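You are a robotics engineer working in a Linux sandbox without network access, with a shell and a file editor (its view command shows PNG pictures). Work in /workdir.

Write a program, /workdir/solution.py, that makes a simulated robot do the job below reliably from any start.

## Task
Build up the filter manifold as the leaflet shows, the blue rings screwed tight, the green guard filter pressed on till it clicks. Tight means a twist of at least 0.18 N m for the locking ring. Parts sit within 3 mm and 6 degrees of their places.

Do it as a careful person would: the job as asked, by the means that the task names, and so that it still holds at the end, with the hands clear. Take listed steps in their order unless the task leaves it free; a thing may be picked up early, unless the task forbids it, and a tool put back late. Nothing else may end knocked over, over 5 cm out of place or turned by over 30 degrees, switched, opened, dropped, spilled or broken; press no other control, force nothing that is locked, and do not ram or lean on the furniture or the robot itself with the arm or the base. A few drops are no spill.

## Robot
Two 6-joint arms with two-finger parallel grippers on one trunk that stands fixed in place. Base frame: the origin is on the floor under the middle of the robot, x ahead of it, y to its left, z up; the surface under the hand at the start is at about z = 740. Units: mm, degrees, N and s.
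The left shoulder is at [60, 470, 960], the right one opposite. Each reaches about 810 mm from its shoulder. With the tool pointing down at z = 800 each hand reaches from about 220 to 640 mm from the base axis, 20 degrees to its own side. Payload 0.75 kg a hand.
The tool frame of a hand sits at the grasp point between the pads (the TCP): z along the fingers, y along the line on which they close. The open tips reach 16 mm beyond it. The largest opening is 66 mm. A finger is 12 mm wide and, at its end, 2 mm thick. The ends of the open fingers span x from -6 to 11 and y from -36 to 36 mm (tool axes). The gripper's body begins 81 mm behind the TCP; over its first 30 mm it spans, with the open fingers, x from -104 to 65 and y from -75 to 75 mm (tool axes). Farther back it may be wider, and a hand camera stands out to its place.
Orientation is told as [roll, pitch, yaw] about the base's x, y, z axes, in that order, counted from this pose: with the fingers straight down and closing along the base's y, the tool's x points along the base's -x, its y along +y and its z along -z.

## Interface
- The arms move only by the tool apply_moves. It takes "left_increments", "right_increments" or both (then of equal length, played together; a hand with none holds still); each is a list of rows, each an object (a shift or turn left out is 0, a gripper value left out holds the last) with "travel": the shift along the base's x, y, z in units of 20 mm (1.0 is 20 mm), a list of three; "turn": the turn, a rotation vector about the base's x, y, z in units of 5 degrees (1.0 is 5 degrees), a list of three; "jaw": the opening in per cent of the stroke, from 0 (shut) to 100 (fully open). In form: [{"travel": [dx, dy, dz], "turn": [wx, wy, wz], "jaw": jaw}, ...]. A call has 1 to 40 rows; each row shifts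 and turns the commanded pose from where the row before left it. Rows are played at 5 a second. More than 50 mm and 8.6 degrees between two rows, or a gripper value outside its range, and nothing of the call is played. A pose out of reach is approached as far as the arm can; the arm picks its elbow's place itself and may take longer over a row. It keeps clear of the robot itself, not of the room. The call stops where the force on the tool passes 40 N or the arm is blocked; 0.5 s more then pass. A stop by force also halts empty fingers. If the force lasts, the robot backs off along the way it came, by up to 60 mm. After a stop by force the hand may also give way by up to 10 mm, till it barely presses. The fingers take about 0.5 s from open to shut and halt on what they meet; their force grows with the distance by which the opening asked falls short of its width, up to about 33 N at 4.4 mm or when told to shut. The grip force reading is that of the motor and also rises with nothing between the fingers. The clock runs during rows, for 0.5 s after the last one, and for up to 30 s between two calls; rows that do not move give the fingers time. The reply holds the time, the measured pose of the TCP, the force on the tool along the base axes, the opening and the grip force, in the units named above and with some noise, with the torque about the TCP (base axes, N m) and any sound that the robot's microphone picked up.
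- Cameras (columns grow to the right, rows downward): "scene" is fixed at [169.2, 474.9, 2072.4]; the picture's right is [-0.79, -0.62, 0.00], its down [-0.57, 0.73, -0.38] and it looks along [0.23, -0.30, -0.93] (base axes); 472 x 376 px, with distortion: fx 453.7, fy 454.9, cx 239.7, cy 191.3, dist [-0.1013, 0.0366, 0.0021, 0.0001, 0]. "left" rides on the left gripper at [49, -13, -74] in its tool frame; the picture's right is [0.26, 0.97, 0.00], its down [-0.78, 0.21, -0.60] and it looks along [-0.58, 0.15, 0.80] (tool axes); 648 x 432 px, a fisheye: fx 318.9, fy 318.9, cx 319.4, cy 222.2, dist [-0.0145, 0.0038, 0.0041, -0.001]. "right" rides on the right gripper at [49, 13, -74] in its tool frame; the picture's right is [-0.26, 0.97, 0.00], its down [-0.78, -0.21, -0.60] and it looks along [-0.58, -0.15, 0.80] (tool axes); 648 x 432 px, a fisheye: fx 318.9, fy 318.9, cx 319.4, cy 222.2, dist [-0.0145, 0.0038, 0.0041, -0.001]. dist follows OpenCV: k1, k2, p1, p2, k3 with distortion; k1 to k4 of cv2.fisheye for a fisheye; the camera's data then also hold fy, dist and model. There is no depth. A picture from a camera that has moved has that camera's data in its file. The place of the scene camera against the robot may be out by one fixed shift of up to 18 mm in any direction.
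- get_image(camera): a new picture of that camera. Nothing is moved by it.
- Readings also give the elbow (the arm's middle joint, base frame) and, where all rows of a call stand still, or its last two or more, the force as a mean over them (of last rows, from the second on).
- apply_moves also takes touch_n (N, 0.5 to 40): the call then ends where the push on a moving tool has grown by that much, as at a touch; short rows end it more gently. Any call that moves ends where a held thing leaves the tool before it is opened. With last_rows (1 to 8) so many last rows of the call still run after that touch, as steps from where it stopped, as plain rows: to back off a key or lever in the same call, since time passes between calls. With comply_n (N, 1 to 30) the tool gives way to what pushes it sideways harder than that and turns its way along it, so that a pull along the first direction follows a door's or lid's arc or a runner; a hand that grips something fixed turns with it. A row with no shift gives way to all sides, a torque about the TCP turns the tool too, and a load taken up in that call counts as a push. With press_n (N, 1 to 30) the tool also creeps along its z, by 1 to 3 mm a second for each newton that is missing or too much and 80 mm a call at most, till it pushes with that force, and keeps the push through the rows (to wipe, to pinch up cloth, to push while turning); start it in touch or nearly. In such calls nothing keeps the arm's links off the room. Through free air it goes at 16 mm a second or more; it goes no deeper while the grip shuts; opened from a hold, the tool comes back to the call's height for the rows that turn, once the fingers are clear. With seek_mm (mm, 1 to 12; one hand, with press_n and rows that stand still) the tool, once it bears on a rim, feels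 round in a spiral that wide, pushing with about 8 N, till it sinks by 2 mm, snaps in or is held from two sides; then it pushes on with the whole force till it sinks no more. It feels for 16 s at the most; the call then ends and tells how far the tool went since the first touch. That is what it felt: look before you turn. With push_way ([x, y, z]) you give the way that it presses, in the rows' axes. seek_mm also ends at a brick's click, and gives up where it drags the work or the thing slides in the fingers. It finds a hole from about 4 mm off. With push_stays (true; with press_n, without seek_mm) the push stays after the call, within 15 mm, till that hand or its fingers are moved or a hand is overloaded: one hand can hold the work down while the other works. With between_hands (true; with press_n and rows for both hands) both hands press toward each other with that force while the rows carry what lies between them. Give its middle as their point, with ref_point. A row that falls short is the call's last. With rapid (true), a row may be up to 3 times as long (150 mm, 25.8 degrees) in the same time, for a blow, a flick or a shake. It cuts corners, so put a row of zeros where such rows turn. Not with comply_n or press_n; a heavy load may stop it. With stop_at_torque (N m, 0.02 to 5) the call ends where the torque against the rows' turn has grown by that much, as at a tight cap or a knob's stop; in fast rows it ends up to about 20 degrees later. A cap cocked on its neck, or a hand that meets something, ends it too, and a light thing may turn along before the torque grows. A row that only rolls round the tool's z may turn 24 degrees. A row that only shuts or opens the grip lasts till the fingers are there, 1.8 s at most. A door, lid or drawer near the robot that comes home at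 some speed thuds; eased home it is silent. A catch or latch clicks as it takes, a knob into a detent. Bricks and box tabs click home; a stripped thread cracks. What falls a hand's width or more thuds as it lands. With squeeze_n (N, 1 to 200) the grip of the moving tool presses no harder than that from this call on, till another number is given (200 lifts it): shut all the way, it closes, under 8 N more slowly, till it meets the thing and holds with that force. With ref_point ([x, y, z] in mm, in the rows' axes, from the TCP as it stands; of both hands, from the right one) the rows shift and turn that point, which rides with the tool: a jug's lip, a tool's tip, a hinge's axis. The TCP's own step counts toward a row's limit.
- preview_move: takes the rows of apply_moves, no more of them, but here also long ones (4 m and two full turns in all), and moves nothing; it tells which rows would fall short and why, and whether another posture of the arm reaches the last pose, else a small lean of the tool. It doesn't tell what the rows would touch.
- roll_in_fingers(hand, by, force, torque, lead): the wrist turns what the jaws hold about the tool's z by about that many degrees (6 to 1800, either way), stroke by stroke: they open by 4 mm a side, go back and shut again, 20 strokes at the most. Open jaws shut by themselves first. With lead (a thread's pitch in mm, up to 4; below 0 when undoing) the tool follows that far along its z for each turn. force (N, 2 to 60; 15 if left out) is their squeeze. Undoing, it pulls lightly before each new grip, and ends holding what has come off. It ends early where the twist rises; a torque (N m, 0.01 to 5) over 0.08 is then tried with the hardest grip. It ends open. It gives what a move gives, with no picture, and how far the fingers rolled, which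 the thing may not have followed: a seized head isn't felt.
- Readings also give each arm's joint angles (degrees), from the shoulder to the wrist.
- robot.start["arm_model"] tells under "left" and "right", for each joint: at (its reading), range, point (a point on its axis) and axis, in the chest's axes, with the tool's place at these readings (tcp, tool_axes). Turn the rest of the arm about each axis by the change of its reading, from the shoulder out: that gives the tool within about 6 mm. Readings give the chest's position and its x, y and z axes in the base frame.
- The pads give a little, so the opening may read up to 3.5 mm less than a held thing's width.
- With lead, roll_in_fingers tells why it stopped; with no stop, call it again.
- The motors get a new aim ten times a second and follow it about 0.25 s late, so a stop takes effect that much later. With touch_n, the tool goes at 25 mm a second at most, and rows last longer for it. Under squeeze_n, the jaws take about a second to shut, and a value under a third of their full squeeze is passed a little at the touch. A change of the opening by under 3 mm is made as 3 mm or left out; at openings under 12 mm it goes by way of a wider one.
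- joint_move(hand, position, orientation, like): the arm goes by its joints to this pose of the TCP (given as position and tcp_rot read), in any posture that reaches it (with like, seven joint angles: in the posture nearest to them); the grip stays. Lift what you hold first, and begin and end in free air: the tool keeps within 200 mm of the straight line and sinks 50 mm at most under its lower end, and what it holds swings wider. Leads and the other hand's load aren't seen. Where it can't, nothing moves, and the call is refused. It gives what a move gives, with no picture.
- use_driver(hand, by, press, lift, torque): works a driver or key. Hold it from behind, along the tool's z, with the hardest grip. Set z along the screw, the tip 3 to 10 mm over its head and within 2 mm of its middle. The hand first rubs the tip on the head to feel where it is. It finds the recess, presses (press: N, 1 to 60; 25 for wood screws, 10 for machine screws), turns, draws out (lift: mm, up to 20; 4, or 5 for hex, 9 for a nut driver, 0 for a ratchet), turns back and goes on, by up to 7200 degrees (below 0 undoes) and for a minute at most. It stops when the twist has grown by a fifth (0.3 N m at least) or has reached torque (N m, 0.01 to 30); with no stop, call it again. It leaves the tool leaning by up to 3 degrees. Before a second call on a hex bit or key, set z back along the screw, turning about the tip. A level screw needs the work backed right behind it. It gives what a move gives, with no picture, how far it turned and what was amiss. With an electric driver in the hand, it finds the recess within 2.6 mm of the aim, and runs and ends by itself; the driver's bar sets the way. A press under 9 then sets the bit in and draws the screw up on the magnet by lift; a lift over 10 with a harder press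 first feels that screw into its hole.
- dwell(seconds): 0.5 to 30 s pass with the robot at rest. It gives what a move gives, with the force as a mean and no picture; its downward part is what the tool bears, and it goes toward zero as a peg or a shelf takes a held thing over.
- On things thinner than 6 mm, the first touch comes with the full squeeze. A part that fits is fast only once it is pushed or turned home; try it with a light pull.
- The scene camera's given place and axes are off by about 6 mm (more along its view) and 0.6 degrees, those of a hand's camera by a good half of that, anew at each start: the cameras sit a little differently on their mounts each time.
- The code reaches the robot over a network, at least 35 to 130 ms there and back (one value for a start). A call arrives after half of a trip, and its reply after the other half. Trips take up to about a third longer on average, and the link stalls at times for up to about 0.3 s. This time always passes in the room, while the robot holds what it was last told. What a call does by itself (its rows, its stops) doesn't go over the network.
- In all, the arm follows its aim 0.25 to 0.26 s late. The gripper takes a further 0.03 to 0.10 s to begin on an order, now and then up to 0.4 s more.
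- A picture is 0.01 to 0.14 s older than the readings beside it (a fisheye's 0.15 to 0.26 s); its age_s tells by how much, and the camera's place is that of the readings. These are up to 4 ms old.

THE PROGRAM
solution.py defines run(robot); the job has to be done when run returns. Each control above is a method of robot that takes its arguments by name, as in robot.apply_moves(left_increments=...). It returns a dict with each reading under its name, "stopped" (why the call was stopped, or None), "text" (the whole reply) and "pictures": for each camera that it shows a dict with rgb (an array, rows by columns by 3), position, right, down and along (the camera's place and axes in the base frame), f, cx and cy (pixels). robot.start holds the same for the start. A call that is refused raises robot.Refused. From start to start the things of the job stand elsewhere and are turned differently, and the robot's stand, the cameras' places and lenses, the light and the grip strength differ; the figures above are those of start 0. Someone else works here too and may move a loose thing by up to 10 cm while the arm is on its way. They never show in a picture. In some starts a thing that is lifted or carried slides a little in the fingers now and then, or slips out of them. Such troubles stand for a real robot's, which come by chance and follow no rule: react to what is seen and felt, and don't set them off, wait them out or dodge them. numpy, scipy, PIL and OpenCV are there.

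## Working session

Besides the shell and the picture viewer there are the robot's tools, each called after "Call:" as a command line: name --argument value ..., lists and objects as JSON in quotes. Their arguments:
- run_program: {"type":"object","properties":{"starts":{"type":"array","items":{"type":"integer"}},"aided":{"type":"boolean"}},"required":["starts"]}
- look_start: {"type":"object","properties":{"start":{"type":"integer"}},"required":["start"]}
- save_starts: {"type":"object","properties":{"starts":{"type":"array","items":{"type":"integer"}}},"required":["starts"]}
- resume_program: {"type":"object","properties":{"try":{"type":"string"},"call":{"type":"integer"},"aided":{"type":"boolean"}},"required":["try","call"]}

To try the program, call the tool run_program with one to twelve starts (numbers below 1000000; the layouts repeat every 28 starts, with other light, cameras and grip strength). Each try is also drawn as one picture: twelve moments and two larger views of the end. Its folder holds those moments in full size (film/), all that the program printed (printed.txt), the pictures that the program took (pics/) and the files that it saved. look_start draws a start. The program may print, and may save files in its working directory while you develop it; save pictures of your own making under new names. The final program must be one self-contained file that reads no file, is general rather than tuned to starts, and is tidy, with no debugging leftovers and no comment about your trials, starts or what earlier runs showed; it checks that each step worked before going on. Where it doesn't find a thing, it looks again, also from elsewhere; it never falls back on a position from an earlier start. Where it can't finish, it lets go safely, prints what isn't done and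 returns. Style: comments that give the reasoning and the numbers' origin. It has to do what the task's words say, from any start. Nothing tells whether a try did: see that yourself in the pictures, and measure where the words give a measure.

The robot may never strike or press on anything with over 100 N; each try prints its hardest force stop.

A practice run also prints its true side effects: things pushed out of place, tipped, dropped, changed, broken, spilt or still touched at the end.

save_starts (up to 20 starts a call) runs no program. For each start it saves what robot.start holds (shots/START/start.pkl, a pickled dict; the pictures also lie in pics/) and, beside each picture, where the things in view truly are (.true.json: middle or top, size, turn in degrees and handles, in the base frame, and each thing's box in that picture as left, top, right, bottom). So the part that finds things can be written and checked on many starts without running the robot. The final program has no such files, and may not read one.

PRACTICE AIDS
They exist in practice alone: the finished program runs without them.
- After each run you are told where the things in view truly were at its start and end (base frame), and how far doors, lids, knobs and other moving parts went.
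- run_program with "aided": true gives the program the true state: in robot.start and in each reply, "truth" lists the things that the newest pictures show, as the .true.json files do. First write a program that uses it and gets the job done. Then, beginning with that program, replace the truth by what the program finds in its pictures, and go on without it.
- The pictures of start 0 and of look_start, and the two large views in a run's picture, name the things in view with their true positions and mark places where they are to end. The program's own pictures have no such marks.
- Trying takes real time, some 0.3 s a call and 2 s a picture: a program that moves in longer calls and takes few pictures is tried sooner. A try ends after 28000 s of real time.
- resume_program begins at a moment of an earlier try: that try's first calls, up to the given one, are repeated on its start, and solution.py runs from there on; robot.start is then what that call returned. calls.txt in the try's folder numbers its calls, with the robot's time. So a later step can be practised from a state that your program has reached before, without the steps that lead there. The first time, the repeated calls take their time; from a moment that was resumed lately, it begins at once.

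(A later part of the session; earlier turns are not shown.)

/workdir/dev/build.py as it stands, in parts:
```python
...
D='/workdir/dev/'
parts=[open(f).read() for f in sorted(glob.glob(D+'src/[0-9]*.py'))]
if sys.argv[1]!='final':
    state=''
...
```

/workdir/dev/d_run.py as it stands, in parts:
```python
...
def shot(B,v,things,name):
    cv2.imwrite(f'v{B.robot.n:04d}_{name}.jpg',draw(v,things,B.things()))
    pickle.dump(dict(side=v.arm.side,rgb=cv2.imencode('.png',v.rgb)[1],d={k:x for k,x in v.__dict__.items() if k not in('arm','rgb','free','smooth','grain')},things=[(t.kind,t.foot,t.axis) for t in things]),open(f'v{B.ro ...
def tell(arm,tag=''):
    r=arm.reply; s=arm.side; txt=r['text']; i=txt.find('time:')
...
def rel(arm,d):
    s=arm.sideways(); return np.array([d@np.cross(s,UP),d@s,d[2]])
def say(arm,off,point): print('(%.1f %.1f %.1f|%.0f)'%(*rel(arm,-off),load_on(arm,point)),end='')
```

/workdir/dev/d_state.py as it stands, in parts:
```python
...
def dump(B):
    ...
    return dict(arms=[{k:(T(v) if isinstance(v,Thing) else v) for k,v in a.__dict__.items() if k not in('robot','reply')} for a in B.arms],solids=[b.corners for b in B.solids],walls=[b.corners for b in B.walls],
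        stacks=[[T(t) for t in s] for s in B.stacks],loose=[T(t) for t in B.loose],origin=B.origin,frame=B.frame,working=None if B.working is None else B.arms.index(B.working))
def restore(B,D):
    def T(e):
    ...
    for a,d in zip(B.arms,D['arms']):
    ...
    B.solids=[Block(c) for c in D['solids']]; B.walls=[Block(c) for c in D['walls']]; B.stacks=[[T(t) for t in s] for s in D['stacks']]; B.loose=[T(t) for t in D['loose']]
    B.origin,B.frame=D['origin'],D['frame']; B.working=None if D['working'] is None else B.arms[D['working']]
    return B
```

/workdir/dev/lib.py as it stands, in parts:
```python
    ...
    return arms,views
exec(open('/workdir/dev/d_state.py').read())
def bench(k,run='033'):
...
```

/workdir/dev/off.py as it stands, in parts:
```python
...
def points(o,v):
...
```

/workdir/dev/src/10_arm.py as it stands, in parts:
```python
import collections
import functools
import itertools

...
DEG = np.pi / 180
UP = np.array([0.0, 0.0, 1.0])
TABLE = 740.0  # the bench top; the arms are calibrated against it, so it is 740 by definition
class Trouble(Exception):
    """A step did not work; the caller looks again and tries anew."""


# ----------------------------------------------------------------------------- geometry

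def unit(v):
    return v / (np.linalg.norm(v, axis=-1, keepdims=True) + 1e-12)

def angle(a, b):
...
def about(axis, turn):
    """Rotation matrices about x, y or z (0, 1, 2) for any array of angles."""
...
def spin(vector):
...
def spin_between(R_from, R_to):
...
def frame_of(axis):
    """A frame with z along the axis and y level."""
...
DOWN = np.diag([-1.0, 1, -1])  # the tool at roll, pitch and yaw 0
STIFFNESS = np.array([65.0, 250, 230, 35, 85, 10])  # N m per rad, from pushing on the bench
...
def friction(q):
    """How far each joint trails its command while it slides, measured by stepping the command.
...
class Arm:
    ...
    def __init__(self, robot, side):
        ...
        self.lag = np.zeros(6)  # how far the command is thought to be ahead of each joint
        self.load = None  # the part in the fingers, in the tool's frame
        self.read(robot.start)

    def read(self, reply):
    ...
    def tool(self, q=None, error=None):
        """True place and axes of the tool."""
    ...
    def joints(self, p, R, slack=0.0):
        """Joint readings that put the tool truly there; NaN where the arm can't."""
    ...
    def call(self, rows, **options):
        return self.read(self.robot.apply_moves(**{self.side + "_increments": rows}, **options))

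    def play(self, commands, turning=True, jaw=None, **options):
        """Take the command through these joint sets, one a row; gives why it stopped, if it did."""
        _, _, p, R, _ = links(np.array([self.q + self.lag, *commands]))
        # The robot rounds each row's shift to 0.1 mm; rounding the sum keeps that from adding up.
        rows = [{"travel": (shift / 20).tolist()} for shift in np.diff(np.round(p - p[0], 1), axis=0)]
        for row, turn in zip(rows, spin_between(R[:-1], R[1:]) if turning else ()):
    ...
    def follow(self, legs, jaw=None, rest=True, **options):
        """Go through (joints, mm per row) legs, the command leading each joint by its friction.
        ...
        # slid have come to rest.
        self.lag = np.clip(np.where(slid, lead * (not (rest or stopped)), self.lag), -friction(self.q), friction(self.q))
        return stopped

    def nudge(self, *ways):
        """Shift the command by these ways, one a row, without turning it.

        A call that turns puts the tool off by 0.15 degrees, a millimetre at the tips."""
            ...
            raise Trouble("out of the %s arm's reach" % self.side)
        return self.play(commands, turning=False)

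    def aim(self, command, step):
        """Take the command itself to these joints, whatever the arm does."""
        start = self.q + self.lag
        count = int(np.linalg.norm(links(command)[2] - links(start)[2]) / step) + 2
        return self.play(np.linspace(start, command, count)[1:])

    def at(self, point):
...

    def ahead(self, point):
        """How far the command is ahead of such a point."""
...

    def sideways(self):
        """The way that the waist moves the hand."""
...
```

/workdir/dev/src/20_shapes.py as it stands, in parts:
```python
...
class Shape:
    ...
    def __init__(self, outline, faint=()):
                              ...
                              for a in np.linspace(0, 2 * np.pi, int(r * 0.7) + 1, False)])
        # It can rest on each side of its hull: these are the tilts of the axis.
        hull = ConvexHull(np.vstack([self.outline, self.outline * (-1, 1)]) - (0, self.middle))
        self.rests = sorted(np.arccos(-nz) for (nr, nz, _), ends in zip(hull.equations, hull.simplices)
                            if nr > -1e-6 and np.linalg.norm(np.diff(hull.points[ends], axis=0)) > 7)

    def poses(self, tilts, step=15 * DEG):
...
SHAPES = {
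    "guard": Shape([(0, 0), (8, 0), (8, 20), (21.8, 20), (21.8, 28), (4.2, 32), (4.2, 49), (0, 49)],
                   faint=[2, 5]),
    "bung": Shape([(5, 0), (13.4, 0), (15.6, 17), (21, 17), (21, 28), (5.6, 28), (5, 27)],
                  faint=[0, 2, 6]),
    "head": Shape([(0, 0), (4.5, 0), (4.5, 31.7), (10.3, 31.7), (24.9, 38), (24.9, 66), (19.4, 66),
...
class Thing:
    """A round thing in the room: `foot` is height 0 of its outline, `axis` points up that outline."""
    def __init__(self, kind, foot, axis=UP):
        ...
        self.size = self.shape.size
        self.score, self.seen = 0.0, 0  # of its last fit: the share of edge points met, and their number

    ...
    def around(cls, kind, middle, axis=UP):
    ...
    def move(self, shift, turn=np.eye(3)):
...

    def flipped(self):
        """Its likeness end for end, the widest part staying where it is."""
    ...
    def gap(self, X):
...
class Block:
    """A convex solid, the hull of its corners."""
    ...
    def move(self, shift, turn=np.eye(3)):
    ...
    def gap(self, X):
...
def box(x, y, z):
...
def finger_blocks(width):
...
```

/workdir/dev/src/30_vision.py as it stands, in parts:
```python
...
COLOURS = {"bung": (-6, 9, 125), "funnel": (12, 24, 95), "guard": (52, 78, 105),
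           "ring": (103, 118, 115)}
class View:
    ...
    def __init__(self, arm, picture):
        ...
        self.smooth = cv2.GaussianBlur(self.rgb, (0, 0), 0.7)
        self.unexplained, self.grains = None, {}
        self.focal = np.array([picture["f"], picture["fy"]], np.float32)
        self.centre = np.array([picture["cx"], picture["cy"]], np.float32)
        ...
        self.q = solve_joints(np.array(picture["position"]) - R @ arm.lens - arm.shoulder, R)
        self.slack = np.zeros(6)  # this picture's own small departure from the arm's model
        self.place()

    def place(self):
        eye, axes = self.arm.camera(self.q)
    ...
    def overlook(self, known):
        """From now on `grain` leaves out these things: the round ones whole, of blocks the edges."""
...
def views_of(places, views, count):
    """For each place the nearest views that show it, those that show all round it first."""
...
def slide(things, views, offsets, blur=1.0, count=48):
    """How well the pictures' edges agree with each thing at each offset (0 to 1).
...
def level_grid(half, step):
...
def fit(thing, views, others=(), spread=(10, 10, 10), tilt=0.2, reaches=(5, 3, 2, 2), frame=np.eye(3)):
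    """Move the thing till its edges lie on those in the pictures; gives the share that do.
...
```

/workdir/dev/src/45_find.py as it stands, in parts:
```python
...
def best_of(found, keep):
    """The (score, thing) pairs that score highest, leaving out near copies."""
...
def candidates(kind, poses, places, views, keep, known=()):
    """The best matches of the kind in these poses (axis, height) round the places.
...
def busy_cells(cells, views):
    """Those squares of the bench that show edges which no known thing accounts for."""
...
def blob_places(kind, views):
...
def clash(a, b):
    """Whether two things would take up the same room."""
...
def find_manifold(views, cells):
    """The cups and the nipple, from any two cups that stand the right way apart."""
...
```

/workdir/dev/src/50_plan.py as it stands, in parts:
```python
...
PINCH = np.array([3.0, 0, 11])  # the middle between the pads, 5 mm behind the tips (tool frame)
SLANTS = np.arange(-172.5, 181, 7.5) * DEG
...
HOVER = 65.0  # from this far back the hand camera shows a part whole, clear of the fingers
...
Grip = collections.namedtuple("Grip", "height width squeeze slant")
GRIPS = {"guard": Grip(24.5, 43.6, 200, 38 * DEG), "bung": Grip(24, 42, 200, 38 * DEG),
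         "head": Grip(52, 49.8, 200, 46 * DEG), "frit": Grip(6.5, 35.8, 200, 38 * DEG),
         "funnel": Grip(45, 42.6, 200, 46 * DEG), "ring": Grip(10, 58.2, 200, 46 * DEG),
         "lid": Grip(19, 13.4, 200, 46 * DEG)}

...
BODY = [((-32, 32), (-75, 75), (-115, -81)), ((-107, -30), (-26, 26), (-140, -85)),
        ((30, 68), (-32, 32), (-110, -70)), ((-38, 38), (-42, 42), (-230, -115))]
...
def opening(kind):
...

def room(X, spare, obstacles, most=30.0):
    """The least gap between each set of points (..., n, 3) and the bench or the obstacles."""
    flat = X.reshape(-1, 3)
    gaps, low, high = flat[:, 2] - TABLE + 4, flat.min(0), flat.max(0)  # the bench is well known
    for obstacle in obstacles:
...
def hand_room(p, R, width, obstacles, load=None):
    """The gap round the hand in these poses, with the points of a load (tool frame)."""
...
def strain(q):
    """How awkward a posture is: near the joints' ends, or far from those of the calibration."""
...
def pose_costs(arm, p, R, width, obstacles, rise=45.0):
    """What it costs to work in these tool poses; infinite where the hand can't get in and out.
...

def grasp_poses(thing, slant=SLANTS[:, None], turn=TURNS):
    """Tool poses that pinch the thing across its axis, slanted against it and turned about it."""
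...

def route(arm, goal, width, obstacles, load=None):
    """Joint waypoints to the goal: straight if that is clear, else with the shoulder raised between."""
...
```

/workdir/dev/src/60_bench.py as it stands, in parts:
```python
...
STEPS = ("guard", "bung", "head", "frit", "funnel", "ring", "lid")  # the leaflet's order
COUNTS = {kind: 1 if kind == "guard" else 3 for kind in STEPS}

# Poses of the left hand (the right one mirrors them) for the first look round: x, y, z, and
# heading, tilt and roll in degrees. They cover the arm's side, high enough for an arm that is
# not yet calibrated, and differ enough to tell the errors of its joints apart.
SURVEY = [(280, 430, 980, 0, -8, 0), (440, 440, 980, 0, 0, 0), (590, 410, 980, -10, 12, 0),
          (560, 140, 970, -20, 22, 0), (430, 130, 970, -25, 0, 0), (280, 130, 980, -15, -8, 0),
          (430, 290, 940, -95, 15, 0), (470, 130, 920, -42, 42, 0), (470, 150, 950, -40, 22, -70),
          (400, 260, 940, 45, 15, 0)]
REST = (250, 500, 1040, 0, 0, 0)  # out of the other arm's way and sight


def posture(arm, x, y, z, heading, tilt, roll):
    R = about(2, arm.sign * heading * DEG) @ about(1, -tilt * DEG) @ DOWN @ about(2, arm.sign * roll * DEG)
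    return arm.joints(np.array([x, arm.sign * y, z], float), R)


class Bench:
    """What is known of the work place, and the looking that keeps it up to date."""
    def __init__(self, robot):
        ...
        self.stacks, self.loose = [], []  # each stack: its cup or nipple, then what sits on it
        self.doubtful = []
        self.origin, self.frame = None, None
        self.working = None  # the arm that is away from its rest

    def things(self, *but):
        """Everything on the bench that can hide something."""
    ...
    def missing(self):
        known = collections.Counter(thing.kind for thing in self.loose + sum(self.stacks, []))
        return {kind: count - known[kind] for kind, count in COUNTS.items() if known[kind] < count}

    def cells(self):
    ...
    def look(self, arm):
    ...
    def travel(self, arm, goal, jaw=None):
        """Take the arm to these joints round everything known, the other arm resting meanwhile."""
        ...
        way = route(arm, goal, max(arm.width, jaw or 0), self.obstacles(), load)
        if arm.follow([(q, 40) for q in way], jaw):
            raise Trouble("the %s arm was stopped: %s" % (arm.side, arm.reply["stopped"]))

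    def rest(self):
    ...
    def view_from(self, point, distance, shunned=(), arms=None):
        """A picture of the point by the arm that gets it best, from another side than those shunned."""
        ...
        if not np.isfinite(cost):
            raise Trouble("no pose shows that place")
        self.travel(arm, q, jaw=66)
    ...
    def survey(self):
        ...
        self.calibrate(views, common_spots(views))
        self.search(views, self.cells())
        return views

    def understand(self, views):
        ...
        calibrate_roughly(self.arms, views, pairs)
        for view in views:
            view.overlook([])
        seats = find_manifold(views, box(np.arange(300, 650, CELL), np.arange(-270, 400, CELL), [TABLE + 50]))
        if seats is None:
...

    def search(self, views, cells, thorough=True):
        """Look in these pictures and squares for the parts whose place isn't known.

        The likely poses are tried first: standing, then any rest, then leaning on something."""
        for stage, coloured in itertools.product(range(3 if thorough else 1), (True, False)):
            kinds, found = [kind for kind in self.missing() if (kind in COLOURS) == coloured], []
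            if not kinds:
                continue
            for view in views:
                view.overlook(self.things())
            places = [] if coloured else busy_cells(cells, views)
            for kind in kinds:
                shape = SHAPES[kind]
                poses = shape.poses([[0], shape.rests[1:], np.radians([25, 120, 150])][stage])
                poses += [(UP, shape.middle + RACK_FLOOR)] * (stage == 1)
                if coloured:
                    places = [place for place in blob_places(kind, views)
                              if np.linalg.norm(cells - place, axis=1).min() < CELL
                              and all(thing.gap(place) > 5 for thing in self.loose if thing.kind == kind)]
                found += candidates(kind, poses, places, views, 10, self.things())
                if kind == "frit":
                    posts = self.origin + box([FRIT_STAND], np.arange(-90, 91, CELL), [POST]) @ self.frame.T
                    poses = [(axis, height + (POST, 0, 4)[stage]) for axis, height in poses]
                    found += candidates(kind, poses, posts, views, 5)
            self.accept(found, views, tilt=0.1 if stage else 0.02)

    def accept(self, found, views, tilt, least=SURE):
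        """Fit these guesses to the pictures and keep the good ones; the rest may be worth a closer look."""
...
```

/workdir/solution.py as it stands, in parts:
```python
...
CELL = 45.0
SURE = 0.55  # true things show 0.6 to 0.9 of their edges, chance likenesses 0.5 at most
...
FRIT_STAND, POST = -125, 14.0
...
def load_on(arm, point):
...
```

```bash
cd /workdir; sed -n '/^def turned/,$p' runs/030_start0/solution.py | cut -c1-260; grep -o '| head [^|]*\|| ring.*' runs/030_start0/printed.txt | awk '{printf "%s:%s ",substr($2,1,1),$6} NR%2==0{printf "z%s; ",$5}'; echo; sed -n '/^def run/,$p' runs/028_start0/solution.py | cut -c1-260; tail -c 1500 runs/028_start0/printed.txt
```

```text
def turned(p,R,c,a):
    S=about(2,a); return c+S@(p-c),S@R
def truth(B,cam='left'):
    r=B.robot.get_image(camera=cam); out=[]
    for e in r.get('truth',[]):
        c=e.get('centre') or e.get('middle')
        if np.hypot(c[0]-489,c[1]-95)<15: out.append({k:v for k,v in e.items() if k not in('box','size','handles')})
    print('   ',' | '.join('%s %s %s %s'%(e['name'].split()[-1],e['centre'],e.get('turn',e.get('yaw')),e.get('tilt','')) for e in out))
    return r
def run(robot):
    B=begin(robot); L,Rt=B.arms; arm=L; st=B.stacks[1]
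    t=carried(arm); c=t.foot.copy(); c[:2]=(489.5,92); r=truth(B); print(r['truth'][0])
    p0,R0=arm.tool(); f=arm.load.foot; p0=p0+(c-t.foot); print(arm.q/DEG)
    def rep(tag):
        r=arm.reply; txt=r['text']
        print(tag,'off',rel(arm,arm.at(f)-c),'F',rel(arm,np.array(r['left_contact_force'])),'T',r['left_ft_torque'],'lag',np.round((cmd-arm.q)/DEG,2).tolist(),'w',arm.width,r['stopped'],r.get('heard'))
    for k in range(16):
        a0=0 if k==0 else 45
        z=-0.3*k
        cmd=arm.q+arm.lag
        for a in np.arange(a0-45,-46,-45):
            way=[arm.joints(*turned(p0+UP*(z-5),R0,c,b*DEG)) for b in np.linspace(a+45,a,9)[1:]]
            cmd=way[-1]; arm.play(way+[cmd]*2); rep('%d %.0f'%(k,a))
        arm.aim(arm.q,8); grip(arm,66); truth(B)
        arm.follow([(arm.joints(*turned(p0+UP*z,R0,c,a*DEG)),18) for a in (-22,0,22,45)]); cmd=arm.q+arm.lag
        grip(arm,0)
    grip(arm,66)
h:160.0 r:8.0 z855.0]; h:126.0 r:-37.0 z854.0]; h:127.0 r:-120.0 z854.0]; h:80.0 r:151.0 z854.0]; h:34.0 r:61.0 z853.0]; h:-4.0 r:-29.0 z853.0]; h:-47.0 r:-118.0 z853.0]; h:-68.0 r:152.0 z853.0]; h:-109.0 r:63.0 z852.0]; h:-154.0 r:-28.0 z852.0]; h:162.0 r:-118.0 z852.0]; h:134.0 r:153.0 z851.0]; h:92.0 r:63.0 z851.0]; h:70.0 r:-27.0 z851.0]; h:30.0 r:-117.0 z851.0]; h:-55.0 r:153.0 z850.0]; h:-145.0 r:63.0 z850.0]; 
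def run(robot):
    B=begin(robot); L,Rt=B.arms
    b=nearest(B,'bung',(346,271)); st=B.stacks[1]; seat=st[0].foot+UP*46
    GRIPS['bung']=GRIPS['bung']._replace(squeeze=20,height=24)
    s,t1,t2=choose(B,b,seat,L); pick(B,L,b,s,t1); seat=bring(B,L,st,seat,t2,15.3)
    if enter(L,seat,15.3,tol=1.2): push(L,seat,(3,6,9,12))
    release(B,L,st,seat); st[1].foot=seat.copy(); st[1].axis=UP
    b=nearest(B,'head',(528,48)); seat=st[1].foot+UP*(28-30)
    s,t1,t2=choose(B,b,seat,L,60); pick(B,L,b,s,t1); seat=bring(B,L,st,seat,t2,30)
    if enter(L,seat,30): sink(L,L.load.foot,seat); push(L,seat,(6,12,18,21))
    release(B,L,st,seat); checkpoint(B,'head')
    b=nearest(B,'frit',(364,95)); seat=st[2].foot+st[2].axis*62.5
    s,t1,t2=choose(B,b,seat,L,50); pick(B,L,b,s,t1); seat=bring(B,L,st,seat,t2,3.5)
    enter(L,seat,3.5,clear=3.5,spiral=False)
    inspect(B,L,'pushed'); release(B,L,st,seat); checkpoint(B,'frit')
    b=nearest(B,'funnel',(615,-9)); seat=st[2].foot+st[2].axis*66
    s,t1,t2=choose(B,b,seat,Rt); pick(B,Rt,b,s,t1); seat=bring(B,Rt,st,seat,t2,2.5)
    enter(Rt,seat,2.5,clear=4,spiral=False)
    inspect(B,Rt,'pushed'); release(B,Rt,st,seat); checkpoint(B,'funnel')
    b=nearest(B,'ring',(430,322)); seat=st[4].foot+UP*(2.5-14)
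    s,t1,t2=choose(B,b,seat,L,110); pick(B,L,b,s,t1); seat=bring(B,L,st,seat,t2,73.5); checkpoint(B,'ring_over')
    if enter(L,seat,59.5,clear=4): sink(L,L.load.foot,seat)
    inspect(B,L,'down'); checkpoint(B,'ring_down')
.1  0.4 57.3]
  opened [487.4  87.2 906.6]
  placed foot-seat [ 1.7  0.6 -0.5] axis [-0.5  0.1 57.3] 0.66
CHECK funnel 185 t 281.9 cpu 3
ring [432.4 320.  740.3] left slant 7.499999999999999 turn 345.0 330.0 1.2859077567897532 1.625765926058996
  hover fit [-0.1  0.6 -0. ] 0.70
  pick(-0.0 -1.0 8.5|-3)(0.5 0.5 3.1|-3)(1.2 0.3 0.0|0) shut [2.4 1.4 0.8] 57.6
  in hand held : foot [ 7.1  0.3 20.8] d [ 0.1  0.3 -0.6] axis d [-0.3  0.1  0. ] 0.52 w 57.6
  in hand over : foot [ 7.3  0.  20.8] d [ 0.2 -0.3 -0. ] axis d [ 0.1 -0.1 -0. ] 0.53 w 57.6
  target d [-0.8  0.5  0.2] 0.74
CHECK ring_over 198 t 304.6 cpu 4
  steer(-1.9 -0.9 25.0|0)(-0.5 0.3 25.0|4)(-0.3 0.7 21.4|-14)(0.8 0.8 8.5|-11)(-0.4 0.5 -4.9|-11)(0.8 0.3 -1.8|-7)(0.4 0.3 -3.6|-9)(-0.3 0.5 -4.3|-9)(-1.1 0.7 -7.8|-13)(1.8 0.8 0.9|-4)(1.9 1.0 0.7|-4)(0.3 1.1 0.8|-4)(0.2 1.1 0.9|-4)(0.4 1.0 0.8|-4)(-0.4 0.9 0.6|-4)(-0.4 0.9 0.6|-4)(-0.7 0.8 0.6|-4)(-0.7 0.7 0.6|-4)(-0.7 0.7 0.6|-4)(-0.7 0.5 0.7|-4)(-0.8 -2.6 0.9|-4)(-1.1 -4.5 0.9|-4)(-0.3 -0.9 0.8|-4)(-0.2 -0.5 0.8|-4)
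  sink(-0.2 -0.5 6.8|-4)(0.0 -0.5 6.6|-1)(1.6 -0.5 6.3|2)(0.7 0.1 0.9|-0)(0.6 0.0 -0.8|0) in
(0.6 0.0 54.7|0)(0.5 0.3 51.4|1)(0.5 0.3 47.7|1)(0.8 -0.0 42.5|-0)(-0.3 0.2 37.7|-1)(-0.2 0.0 34.9|0)(-0.6 0.1 31.3|1)(-0.9 0.1 25.2|-1)(-0.1 -0.2 23.1|0)(-0.2 -0.0 19.1|1)(-0.4 -0.3 14.2|-0)(-0.0 -0.3 11.0|0)(-0.1 -1.0 8.1|1)(1.8 -0.4 8.2|6)  in hand down : foot [ 7.7  0.3 20. ] d [ 0.4  0.2 -0.8] axis d [-1.9  0.3  0.3] 0.30 w 57.6
CHECK ring_down 240 t 341.2 cpu 4
```

```bash
cd /workdir; python3 - <<'E'
def sub(f,a,b):
    s=open(f).read(); assert s.count(a)==1,(f,a,s.count(a)); open(f,'w').write(s.replace(a,b))
f='dev/src/10_arm.py'
sub(f,'''        self.load = None  # the part in the fingers, in the tool's frame
''','''        self.drag = np.zeros(6)  # what that lag was when the tool last sank freely
        self.load = None  # the part in the fingers, in the tool's frame
        self.sounds = []
''')
sub(f,'''        return self.read(self.robot.apply_moves(**{self.side + "_increments": rows}, **options))
''','''        self.read(self.robot.apply_moves(**{self.side + "_increments": rows}, **options))
        self.sounds.append(str(self.reply.get("heard")))
        if self.load is not None and self.width < 0.55 * GRIPS[self.load.kind].width:
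            kind, self.load, self.lag = self.load.kind, None, np.zeros(6)
            raise Trouble("the %s slipped out of the fingers" % kind)
        return self.reply
''')
sub(f,'''        self.lag = np.clip(np.where(slid, lead * (not (rest or stopped)), self.lag), -friction(self.q), friction(self.q))
        return stopped
''','''        lag = np.where(slid, lead * (not (rest or stopped)), self.lag)
        self.drag = self.lag = np.clip(lag, -friction(self.q), friction(self.q))
        if stopped:
            raise Trouble("the %s arm was stopped: %s" % (self.side, stopped))
''')
sub(f,'''        return self.play(commands, turning=False)
''','''        before, wanted = self.tool()[0][2], -np.sum(ways, 0)[2]
        if self.play(commands, turning=False):
            raise Trouble("the %s arm was stopped: %s" % (self.side, self.reply["stopped"]))
        sunk = before - self.tool()[0][2]
        if sunk > max(1.2, 0.8 * wanted):
            self.drag = self.lag
        return sunk
''')
sub(f,'''        """Shift the command by these ways, one a row, without turning it.
''','''        """Shift the command by these ways, one a row, without turning it; gives how far the tool sank.
''')
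s=open(f).read(); a=s.index('    def ahead(self'); b=s.index('    def sideways')
s=s[:a]+'''    def bearing(self):
        """About the force (N) with which the tool bears down: it yields a millimetre to the newton."""
        return self.tool(self.q + self.drag)[0][2] - self.tool(self.q + self.lag)[0][2]

    def yielding(self, q, point, force):
        """How far the joints give way when such a point bears down with this force."""
        p, R = self.tool(q + np.eye(7, 6, -1) * 1e-4)
        heights = (p + R @ point)[:, 2]
        return force * (heights[0] - heights[1:]) / 1e-4 / 1000 / STIFFNESS

'''+s[b:]
s=s.replace('''        """Take the command itself to these joints, whatever the arm does."""
        start = self.q + self.lag
''','''        """Take the command itself to these joints, whatever the arm does."""
        if not np.isfinite(command).all():
            raise Trouble("out of the %s arm's reach" % self.side)
        start = self.q + self.lag
''')
open(f,'w').write(s)

f='dev/src/20_shapes.py'
sub(f,'''        # It can rest on each side of its hull: these are the tilts of the axis.
        hull = ConvexHull(np.vstack([self.outline, self.outline * (-1, 1)]) - (0, self.middle))
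        self.rests = sorted(np.arccos(-nz) for (nr, nz, _), ends in zip(hull.equations, hull.simplices)
                            if nr > -1e-6 and np.linalg.norm(np.diff(hull.points[ends], axis=0)) > 7)
''','''        # It can rest on each side of its hull, and safely on those that are wide for its height:
        # these are the tilts of the axis.
        hull = ConvexHull(np.vstack([self.outline, self.outline * (-1, 1)]) - (0, self.middle))
        sides = sorted((np.arccos(-nz), np.linalg.norm(np.diff(hull.points[ends], axis=0)), -depth)
                       for (nr, nz, depth), ends in zip(hull.equations, hull.simplices) if nr > -1e-6)
        self.rests = [tilt for tilt, width, _ in sides if width > 7]
        self.safe_rests = [tilt for tilt, width, height in sides if width > 0.5 * height]
''')
sub(f,'''        self.score, self.seen = 0.0, 0  #''','''        self.tight = False  # of a unit: its ring has been tightened
        self.score, self.seen = 0.0, 0  #''')
sub(f,'''    def flipped(self):''','''    def copy(self):
        return Thing(self.kind, self.foot, self.axis)

    def at(self, height):
        return self.foot + self.axis * height

    def flipped(self):''')
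f='dev/src/30_vision.py'
sub(f,'''        self.unexplained, self.grains = None, {}
''','')
sub(f,'''the arm's model
        self.place()
''','''the arm's model
        self.place()
        self.overlook([])
''')

f='dev/src/50_plan.py'
sub(f,'"bung": Grip(24, 42, 200, 38 * DEG)','"bung": Grip(24, 42, 20, 38 * DEG)')
sub(f,'"lid": Grip(19, 13.4, 200, 46 * DEG)}','"unit": Grip(67.8, 58.2, 200, 46 * DEG), "lid": Grip(19, 13.4, 200, 46 * DEG)}')
s=open(f).read(); a=s.index('def grasp_poses'); b=s.index('def route')
s=s[:a]+'''def grasp_axes(axis, slant=SLANTS[:, None], turn=TURNS):
    """Tool axes that pinch a thing across its axis, slanted against it and turned about it."""
    return frame_of(axis) @ about(2, turn) @ about(1, -slant) @ DOWN


def grasp_place(thing, R, height=None):
    return thing.at(height or GRIPS[thing.kind].height) - R @ PINCH


def grasp_costs(arm, thing, obstacles, rise=45.0):
    """Costs by slant and turn."""
    R = grasp_axes(thing.axis)
    return pose_costs(arm, grasp_place(thing, R), R, opening(thing.kind), obstacles, rise)


def best_stroke(costs):
    """(cost, first index, steps) of the best clockwise sweep through these costs by turn."""
    return min((costs[np.arange(first - steps, first + 1)].max() + 30 / steps, first, steps)
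               for first in range(len(TURNS)) for steps in range(1, 9))


def hand_blocks(p, R):
    """An open hand as an obstacle for the other."""
    return [Block(p + corners @ R.T)
            for corners in [box(*solid) for solid in BODY] + [block.corners for block in finger_blocks(66)]]


'''+s[b:]
open(f,'w').write(s)

f='dev/src/60_bench.py'
s=open(f).read()
s=s.replace('''COUNTS = {kind: 1 if kind == "guard" else 3 for kind in STEPS}
''','''COUNTS = {kind: 1 if kind == "guard" else 3 for kind in STEPS}
UNIT = ("head", "frit", "funnel", "ring")

# What each part is put on; how far its foot then lies above that one's foot (mm, measured in
# pictures of fitted parts; the ring before it is turned); and the push (N) that seats it.
Seat = collections.namedtuple("Seat", "on rise push")
SEATS = {"guard": Seat("nipple", 46.4, 24), "bung": Seat("cup", 46.0, 10), "head": Seat("bung", -2.0, 4),
         "frit": Seat("head", 62.5, 0), "funnel": Seat("frit", 3.5, 0), "ring": Seat("funnel", -3.2, 0),
         "unit": Seat("bung", -2.0, 4), "lid": Seat("unit", 120.0, 0)}


def seat_on(stack, kind):
    """The part as it is to sit on the stack. Above the head all is centred on that, not on the frit."""
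    base = stack[2] if kind in UNIT[1:] else stack[-1]
    rise = sum(SEATS[name].rise for name in (UNIT[1:UNIT.index(kind) + 1] if kind in UNIT[1:] else [kind]))
    return Thing(kind, base.at(rise), base.axis if base.kind != "bung" else UP)

''')
s=s.replace('''        known = collections.Counter(thing.kind for thing in self.loose + sum(self.stacks, []))
        return {kind: count - known[kind] for kind, count in COUNTS.items() if known[kind] < count}
''','''        """The kinds of which a part's place isn't known."""
        parts = self.loose + sum(self.stacks, []) + [arm.load for arm in self.arms if arm.load]
        known = collections.Counter(thing.kind for thing in parts)
        known.update(UNIT * self.units)
        return [kind for kind, count in {**COUNTS, "unit": self.units}.items() if known[kind] < count]

    def wanting(self, kind):
        return [stack for stack in self.stacks if stack[-1].kind == SEATS[kind].on]
''')
s=s.replace("        self.doubtful = []\n","        self.doubtful = []  # likenesses of parts that were too faint to be sure of\n        self.units = 0  # how many rings have been screwed on\n")
s=s.replace('''        if arm.follow([(q, 40) for q in way], jaw):
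            raise Trouble("the %s arm was stopped: %s" % (arm.side, arm.reply["stopped"]))
''','''        arm.follow([(q, 40) for q in way], jaw)
''')
s=s.replace('''        for view in views:
            view.overlook([])
        seats = find_manifold(''','''        seats = find_manifold(''')
a=s.index('    def search(')
b=s.index('    def accept(')
s=s[:a]+'''    def search(self, views, cells, thorough=True):
        """Look in these pictures and squares for the parts whose place isn't known.

        The likely poses are tried first: standing, then any rest, then leaning on something."""
        for stage, coloured in itertools.product(range(3 if thorough else 1), (True, False)):
            kinds, found = [kind for kind in self.missing() if (kind in COLOURS) == coloured], []
            if not kinds:
                continue
            for view in views:
                view.overlook(self.things())
            places = [] if coloured else busy_cells(cells, views)
            for kind in kinds:
                shape = SHAPES[kind]
                poses = shape.poses([[0], shape.rests[1:], np.radians([25, 120, 150])][stage])
                poses += [(UP, shape.middle + RACK_FLOOR)] * (stage == 1)
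                if coloured:
                    places = [place for place in blob_places(kind, views)
                              if np.linalg.norm(cells - place, axis=1).min() < CELL
                              and all(thing.gap(place) > 5 for thing in self.loose if thing.kind == kind)]
                found += candidates(kind, poses, places, views, 10, self.things())
                if kind == "frit" and stage == 0:  # on its post, or slid off that and leaning on it
                    posts = self.origin + box([FRIT_STAND], np.arange(-90, 91, CELL), [POST]) @ self.frame.T
                    poses = [(axis, height + 4) for axis, height in shape.poses([27 * DEG])]
                    found += candidates(kind, poses + [(UP, POST + shape.middle)], posts, views, 8)
            self.accept(found, views, tilt=0.1 if stage else 0.02)

'''+s[b:]+'''
    def review(self, views):
        """Forget the loose parts that these pictures show to be gone."""
        for thing, seen_by in zip(list(self.loose), views_of([thing.middle for thing in self.loose], views, 3)):
            trial = thing.copy()
            if fit(trial, seen_by, self.things(thing), spread=(2, 2, 1), tilt=0.02) < 0.3 and trial.seen > 60:
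                self.loose.remove(thing)

    def look_closer(self, least):
        doubts, self.doubtful = best_of([(thing.score, thing) for thing in self.doubtful
                                         if thing.kind in self.missing() and thing.score > 0.38], 4), []
        for _, thing in doubts:
            if thing.kind in self.missing() and not any(clash(thing, other) for other in self.things()):
                views = []
                for _ in range(3):
                    views += self.views_from([thing.middle], 170, views)
                self.accept([thing], views, 0.1, least)

    def views_from(self, points, distance, shunned=()):
        """Pictures of those of the points that an arm can get to see."""
        views = []
        for point in points:
            with contextlib.suppress(Unseen):
                views.append(self.view_from(point, distance, shunned))
        return views

    def hunt(self, centre):
        """Look till every part's place is known: round the centre, if any, then all over the bench."""
        cells, views = self.cells(), []
        if centre is not None:
            centre = np.r_[centre[:2], TABLE + 20]
            for _ in range(3):
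                views += self.views_from([centre], 270, views)
            self.doubtful = []
            self.review(views)
            self.search(views, cells[np.linalg.norm(cells - centre, axis=1) < 200])
        # The search goes up one side and down the other; each round looks from new sides.
        tour = self.origin + np.array([(x, y, 20) for i, y in enumerate(range(-500, 501, 167))
                                       for x in (-110, 60, 230)[::(-1) ** i]]) @ self.frame.T
        for least in (SURE - 0.04, SURE - 0.08):
            self.look_closer(least)
            if self.missing():
                views += self.views_from(tour, 270, views[-len(tour):])
                self.review(views)
                self.search(views, cells)
        self.look_closer(SURE - 0.1)
'''
s=s.replace('raise Trouble("no pose shows that place")','raise Unseen("no pose shows that place")')
s=s.replace('''        self.search(views, self.cells())
        return views''','''        self.doubtful = []
        self.search(views, self.cells())
        return views''')
open(f,'w').write(s)
f='dev/src/10_arm.py'
sub(f,'import collections\n','import collections\nimport contextlib\n')
sub(f,'''tries anew."""

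''','''tries anew."""


class Unseen(Trouble):
    """No arm can get a view of a place."""

''')
E
cat > dev/src/70_hand.py <<'E'
# ----------------------------------------------------------------------------- small moves

def carried(arm):
    """The part in the fingers, in the room's frame."""
    p, R = arm.tool()
    return Thing(arm.load.kind, p + R @ arm.load.foot, R @ arm.load.axis)


def hold(arm, thing):
    """Note where this part sits in the fingers."""
    p, R = arm.tool()
    arm.load.foot, arm.load.axis = (thing.foot - p) @ R, thing.axis @ R


def grip(arm, jaw, squeeze=200):
    arm.call([{"jaw": float(np.clip(jaw / 0.66, 0, 100))}], squeeze_n=squeeze)


def let_go(arm, jaw):
    """Take the push off first, or the freed arm would spring on."""
    arm.aim(arm.q, 8)
    thing, arm.load = arm.load and carried(arm), None
    grip(arm, jaw)
    return thing


def glide(arm, p, R, step=6.0, **options):
    """Go straight to this tool pose, `step` mm a row."""
    p0, R0 = arm.tool()
    shares = np.linspace(0, 1, int(np.linalg.norm(p - p0) / 30) + 2)[1:, None]
    way = arm.joints(p0 + shares * (p - p0), spin(shares * spin_between(R0, R)) @ R0, slack=8 * DEG)
    arm.follow([(q, step) for q in way], **options)


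def shift(arm, way, step=10.0, **options):
    p, R = arm.tool()
    glide(arm, p + way, R, step, **options)


def back_off(arm):
    shift(arm, -HOVER * arm.tool()[1][:, 2])


def steer(arm, point, goal, within, dip=2.0):
    """Sink onto the goal in small steps, putting the sideways error right on the way.

    The joints stick and slip, so each step lands 0.6 mm off; the last few millimetres are
    only taken once a step happened to land well. It also ends on top of something."""
    stuck = touching = False
    for _ in range(24):
        off = goal - arm.at(point)
        say(arm, off, point)  #D
        lined_up = np.linalg.norm(off[:2]) < within
        if off[2] > dip:
            shift(arm, UP * (off[2] + 18))
            shift(arm, goal + UP * 7 - arm.at(point), 5, rest=False)
        elif (off[2] > -1.2 and lined_up) or touching:
            return
        else:
            side = arm.sideways()
            across = sum(0.7 * (off @ way) * way * (abs(off @ way) > within / 2)
                         for way in (side, np.cross(side, UP)))
            down = np.clip(-0.7 * off[2], 1, 4) + 1.5 * stuck if lined_up or off[2] < -3 else 0
            stuck = arm.nudge(across - UP * down) < 0.3 and down > 0
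            touching = stuck and off[2] > -5 and arm.bearing() > 6


def sink(arm, point, goal, force=4.0):
    """Go down till the point is at the goal's height or is held up; gives how far it stays above."""
    for _ in range(40):
        off = goal - arm.at(point)
        say(arm, off, point)  #D
        if off[2] > -0.5 or arm.bearing() > force:
            break
        arm.nudge(off * (0.3, 0.3, 0) - UP * np.clip(-0.5 * off[2], 2, 4))
    return arm.at(point)[2] - goal[2]


def feel_in(arm, point, goal):
    """Slide a part that bears on a rim round in a spiral; gives whether it sank to the goal.

    The command has to swing by some millimetres before the joints' friction lets the part follow."""
    middle, last = (goal - arm.at(point)) * (1, 1, 0), np.zeros(3)
    for k in range(18):
        swing = middle + (1.5 + 0.25 * k) * about(2, 70 * DEG * k)[:, 0]
        arm.nudge(swing - last)
        say(arm, goal - arm.at(point), point)  #D
        last = swing
        if arm.at(point)[2] < goal[2]:
            arm.nudge(middle - last)
            return True
    return False


def press(arm, point, goal, force):
    """Push straight down at the goal: each joint is told to go as much further as it will yield."""
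    R = arm.tool()[1]
    q = arm.joints(goal - R @ point, R, slack=1)
    arm.aim(q + arm.drag + arm.yielding(q, point, force), 4)
    say(arm, goal - arm.at(point), point)  #D
E
cat > dev/src/75_parts.py <<'E'
# ----------------------------------------------------------------------------- moving parts

def locate(thing, view, others, reach, height, tilt):
    """Fit a thing that is within `reach` mm sideways and `height` mm up or down of where it is thought."""
    grid = level_grid(reach, reach / 9)
    rivals = [thing.copy(), thing.copy()]
    rivals[1].move(grid[slide([thing], [view], grid)[0].argmax()])
    for rival in rivals:
        fit(rival, [view], others, spread=(reach / 2, reach / 2, height), tilt=tilt, reaches=(6, 4, 2, 2))
    best = rivals[int(rivals[1].score > rivals[0].score + 0.03)]
    thing.foot, thing.axis, thing.score, thing.seen = best.foot, best.axis, best.score, best.seen
    return best.score


def inspect(bench, arm):
    """Measure how the part sits in the fingers, where it may have slid or swung; gives the picture."""
    view, R, rivals = bench.look(arm), arm.tool()[1], [carried(arm), carried(arm)]
    pinch, grid = arm.at(PINCH), level_grid(9, 1.5)[:, [0, 2, 1]] @ R.T
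    swung = [Thing(arm.load.kind, pinch + turn @ (rivals[0].foot - pinch), turn @ rivals[0].axis)
             for turn in spin(np.arange(-24, 25, 4)[:, None] * DEG * R[:, 1])]
    best, offset = divmod(slide(swung, [view], grid).argmax(), len(grid))
    rivals[1] = swung[best]
    rivals[1].move(grid[offset])
    for rival in rivals:
        fit(rival, [view], (), spread=(3, 0.5, 3), tilt=(0.02, 0.15, 0.02), frame=R, reaches=(8, 5, 3, 2, 2))
    best = rivals[int(rivals[1].score > rivals[0].score + 0.08)]
    note('inspect', (best.foot - carried(arm).foot) @ R, 'deg %.1f' % (angle(best.axis, carried(arm).axis) / DEG), [r.score for r in rivals], 'w', arm.width)  #D
    if best.score > 0.25:
        hold(arm, best)
    return view


def reach_for(bench, arm, thing, R):
    """Look at the thing from just behind the grasp, then bring the open fingers round it."""
    was = thing.copy()
    bench.travel(arm, arm.joints(grasp_place(thing, R) - HOVER * R[:, 2], R), jaw=opening(thing.kind))
    view = bench.look(arm)
    found = locate(thing, view, bench.things(thing), 9, 0.6, (0.02, 0.02, 0.15))
    note('hover', thing.middle - was.middle, 'deg %.1f' % (angle(thing.axis, was.axis) / DEG), found); shot(bench, view, [thing], thing.kind + '_hover')  #D
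    if found < 0.33 and thing in bench.loose:
        bench.loose.remove(thing)
        raise Trouble("the %s is not where it was" % thing.kind)
    R = spin(np.cross(was.axis, thing.axis)) @ R
    if hand_room(grasp_place(thing, R), R, opening(thing.kind), bench.obstacles(thing)) < -1:
        raise Trouble("the %s has moved up to something" % thing.kind)
    glide(arm, grasp_place(thing, R) + UP * 9, R, step=10, rest=False)
    steer(arm, PINCH, thing.at(GRIPS[thing.kind].height) + UP * 0.5, 1.5)


def pick(bench, arm, thing, R):
    """Take a loose part and lift it clear."""
    hand = GRIPS[thing.kind]
    reach_for(bench, arm, thing, R)
    grip(arm, 0, hand.squeeze)
    note('shut', arm.at(PINCH) - thing.at(hand.height), arm.width)  #D
    bench.loose.remove(thing)
    if not -5 < arm.width - hand.width < 3:  # the pads give by up to 3.5 mm
        let_go(arm, opening(thing.kind))
        raise Trouble("the fingers did not get the %s right" % thing.kind)
    arm.load = thing
    hold(arm, thing.copy())
    thing.foot[1] -= thing.at(hand.height)[1]  # the fingers have drawn it to their middle
    shift(arm, UP * 45)
    view = inspect(bench, arm)
    shot(bench, view, [carried(arm)], thing.kind + '_held')  #D


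def carry_poses(arm, goal):
    """Tool poses, by turn, that put the part in the fingers where the goal is."""
    across = unit(np.cross([0, 1.0, 0], arm.load.axis))
    R = frame_of(goal.axis) @ about(2, TURNS) @ np.array([across, np.cross(arm.load.axis, across), arm.load.axis])
    return goal.foot - R @ arm.load.foot, R


def bring(bench, arm, goal, height):
    """Carry the part to so high above the goal, with the hand turned as suits there."""
    p, R = carry_poses(arm, goal)
    costs = pose_costs(arm, p, R, opening(goal.kind), bench.obstacles(), height)
    if not np.isfinite(costs.min()):
        raise Trouble("the %s can't be put there as it is held" % goal.kind)
    best = costs.argmin()
    bench.travel(arm, arm.joints(p[best] + UP * height, R[best]))


def line_up(arm, goal, height):
    """Set the part parallel to the goal and so high above it, leaving the joints sliding down."""
    R = spin(np.cross(carried(arm).axis, goal.axis)) @ arm.tool()[1]
    glide(arm, goal.foot + UP * height - R @ arm.load.foot, R, step=5, rest=False)


def put_down(bench, arm, goal):
    """Leave the part on the bench, to be taken in another way or by the other hand."""
    bring(bench, arm, goal, 45)
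    inspect(bench, arm)
    line_up(arm, goal, 10)
    steer(arm, arm.load.foot, goal.foot + UP * 3, 4, dip=5)
    sink(arm, arm.load.foot, goal.foot - UP * 3, 2)
    thing = arm.load
    thing.foot = let_go(arm, opening(goal.kind)).foot * (1, 1, 0) + UP * goal.foot[2]
    thing.axis = goal.axis
    back_off(arm)
    view = bench.look(arm)
    found = locate(thing, view, bench.things(), 18, 0.6, (0.02, 0.02, 0.15))
    note('left', thing.foot - goal.foot, found); shot(bench, view, [thing], thing.kind + '_down')  #D
    if found < 0.45:
        raise Trouble("the %s did not stay where it was put" % goal.kind)
    bench.loose.append(thing)


def sight(bench, stack, view, hiding):
    """Take the place of what a part is to go on from this picture, in which the part shows too:
    so the arm's own error drops out."""
    for thing in stack[2:] or stack[-1:]:
        trial = thing.copy()
        fit(trial, [view], bench.things(thing) + hiding, spread=(1.5, 1.5, 0.5),
            tilt=0.01 if len(stack) > 2 else 0.001, reaches=(5, 3, 2))
        note(' sight', thing.kind, trial.foot - thing.foot, 'deg %.1f' % (angle(trial.axis, UP) / DEG), trial.score, trial.seen)  #D
        if trial.score > 0.35:
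            thing.foot, thing.axis = trial.foot, trial.axis


def enter(bench, arm, stack, free):
    """From above the stack, get the part over the rim and home; gives whether it went."""
    kind, view = arm.load.kind, inspect(bench, arm)
    sight(bench, stack, view, [carried(arm)])
    shot(bench, view, [carried(arm)] + stack, kind + '_over')  #D
    goal, foot, push = seat_on(stack, kind), arm.load.foot, SEATS[kind].push
    # The ring's bore is wide; what has to find the funnel is the lip, 11.5 mm up inside it.
    mouth = stack[-1].at(stack[-1].shape.top - 11.5) if kind == "ring" else goal.at(free)
    line_up(arm, Thing(kind, mouth, goal.axis), 12)
    steer(arm, foot, mouth + UP * 2, 1.2 if kind == "bung" else 0.7, dip=1.5)
    if free < 5:  # too shallow to be felt; the picture afterwards tells
        sink(arm, foot, goal.foot - UP * (kind != "frit"), 2)
        return True
    if sink(arm, foot, mouth - UP * 4) > 1 and not feel_in(arm, foot, mouth - UP * 3):
        return False
    arm.sounds = []
    sink(arm, foot, goal.foot - UP * 2, 3)
    for force in range(4, push + 1, 3 if kind == "bung" else 4):
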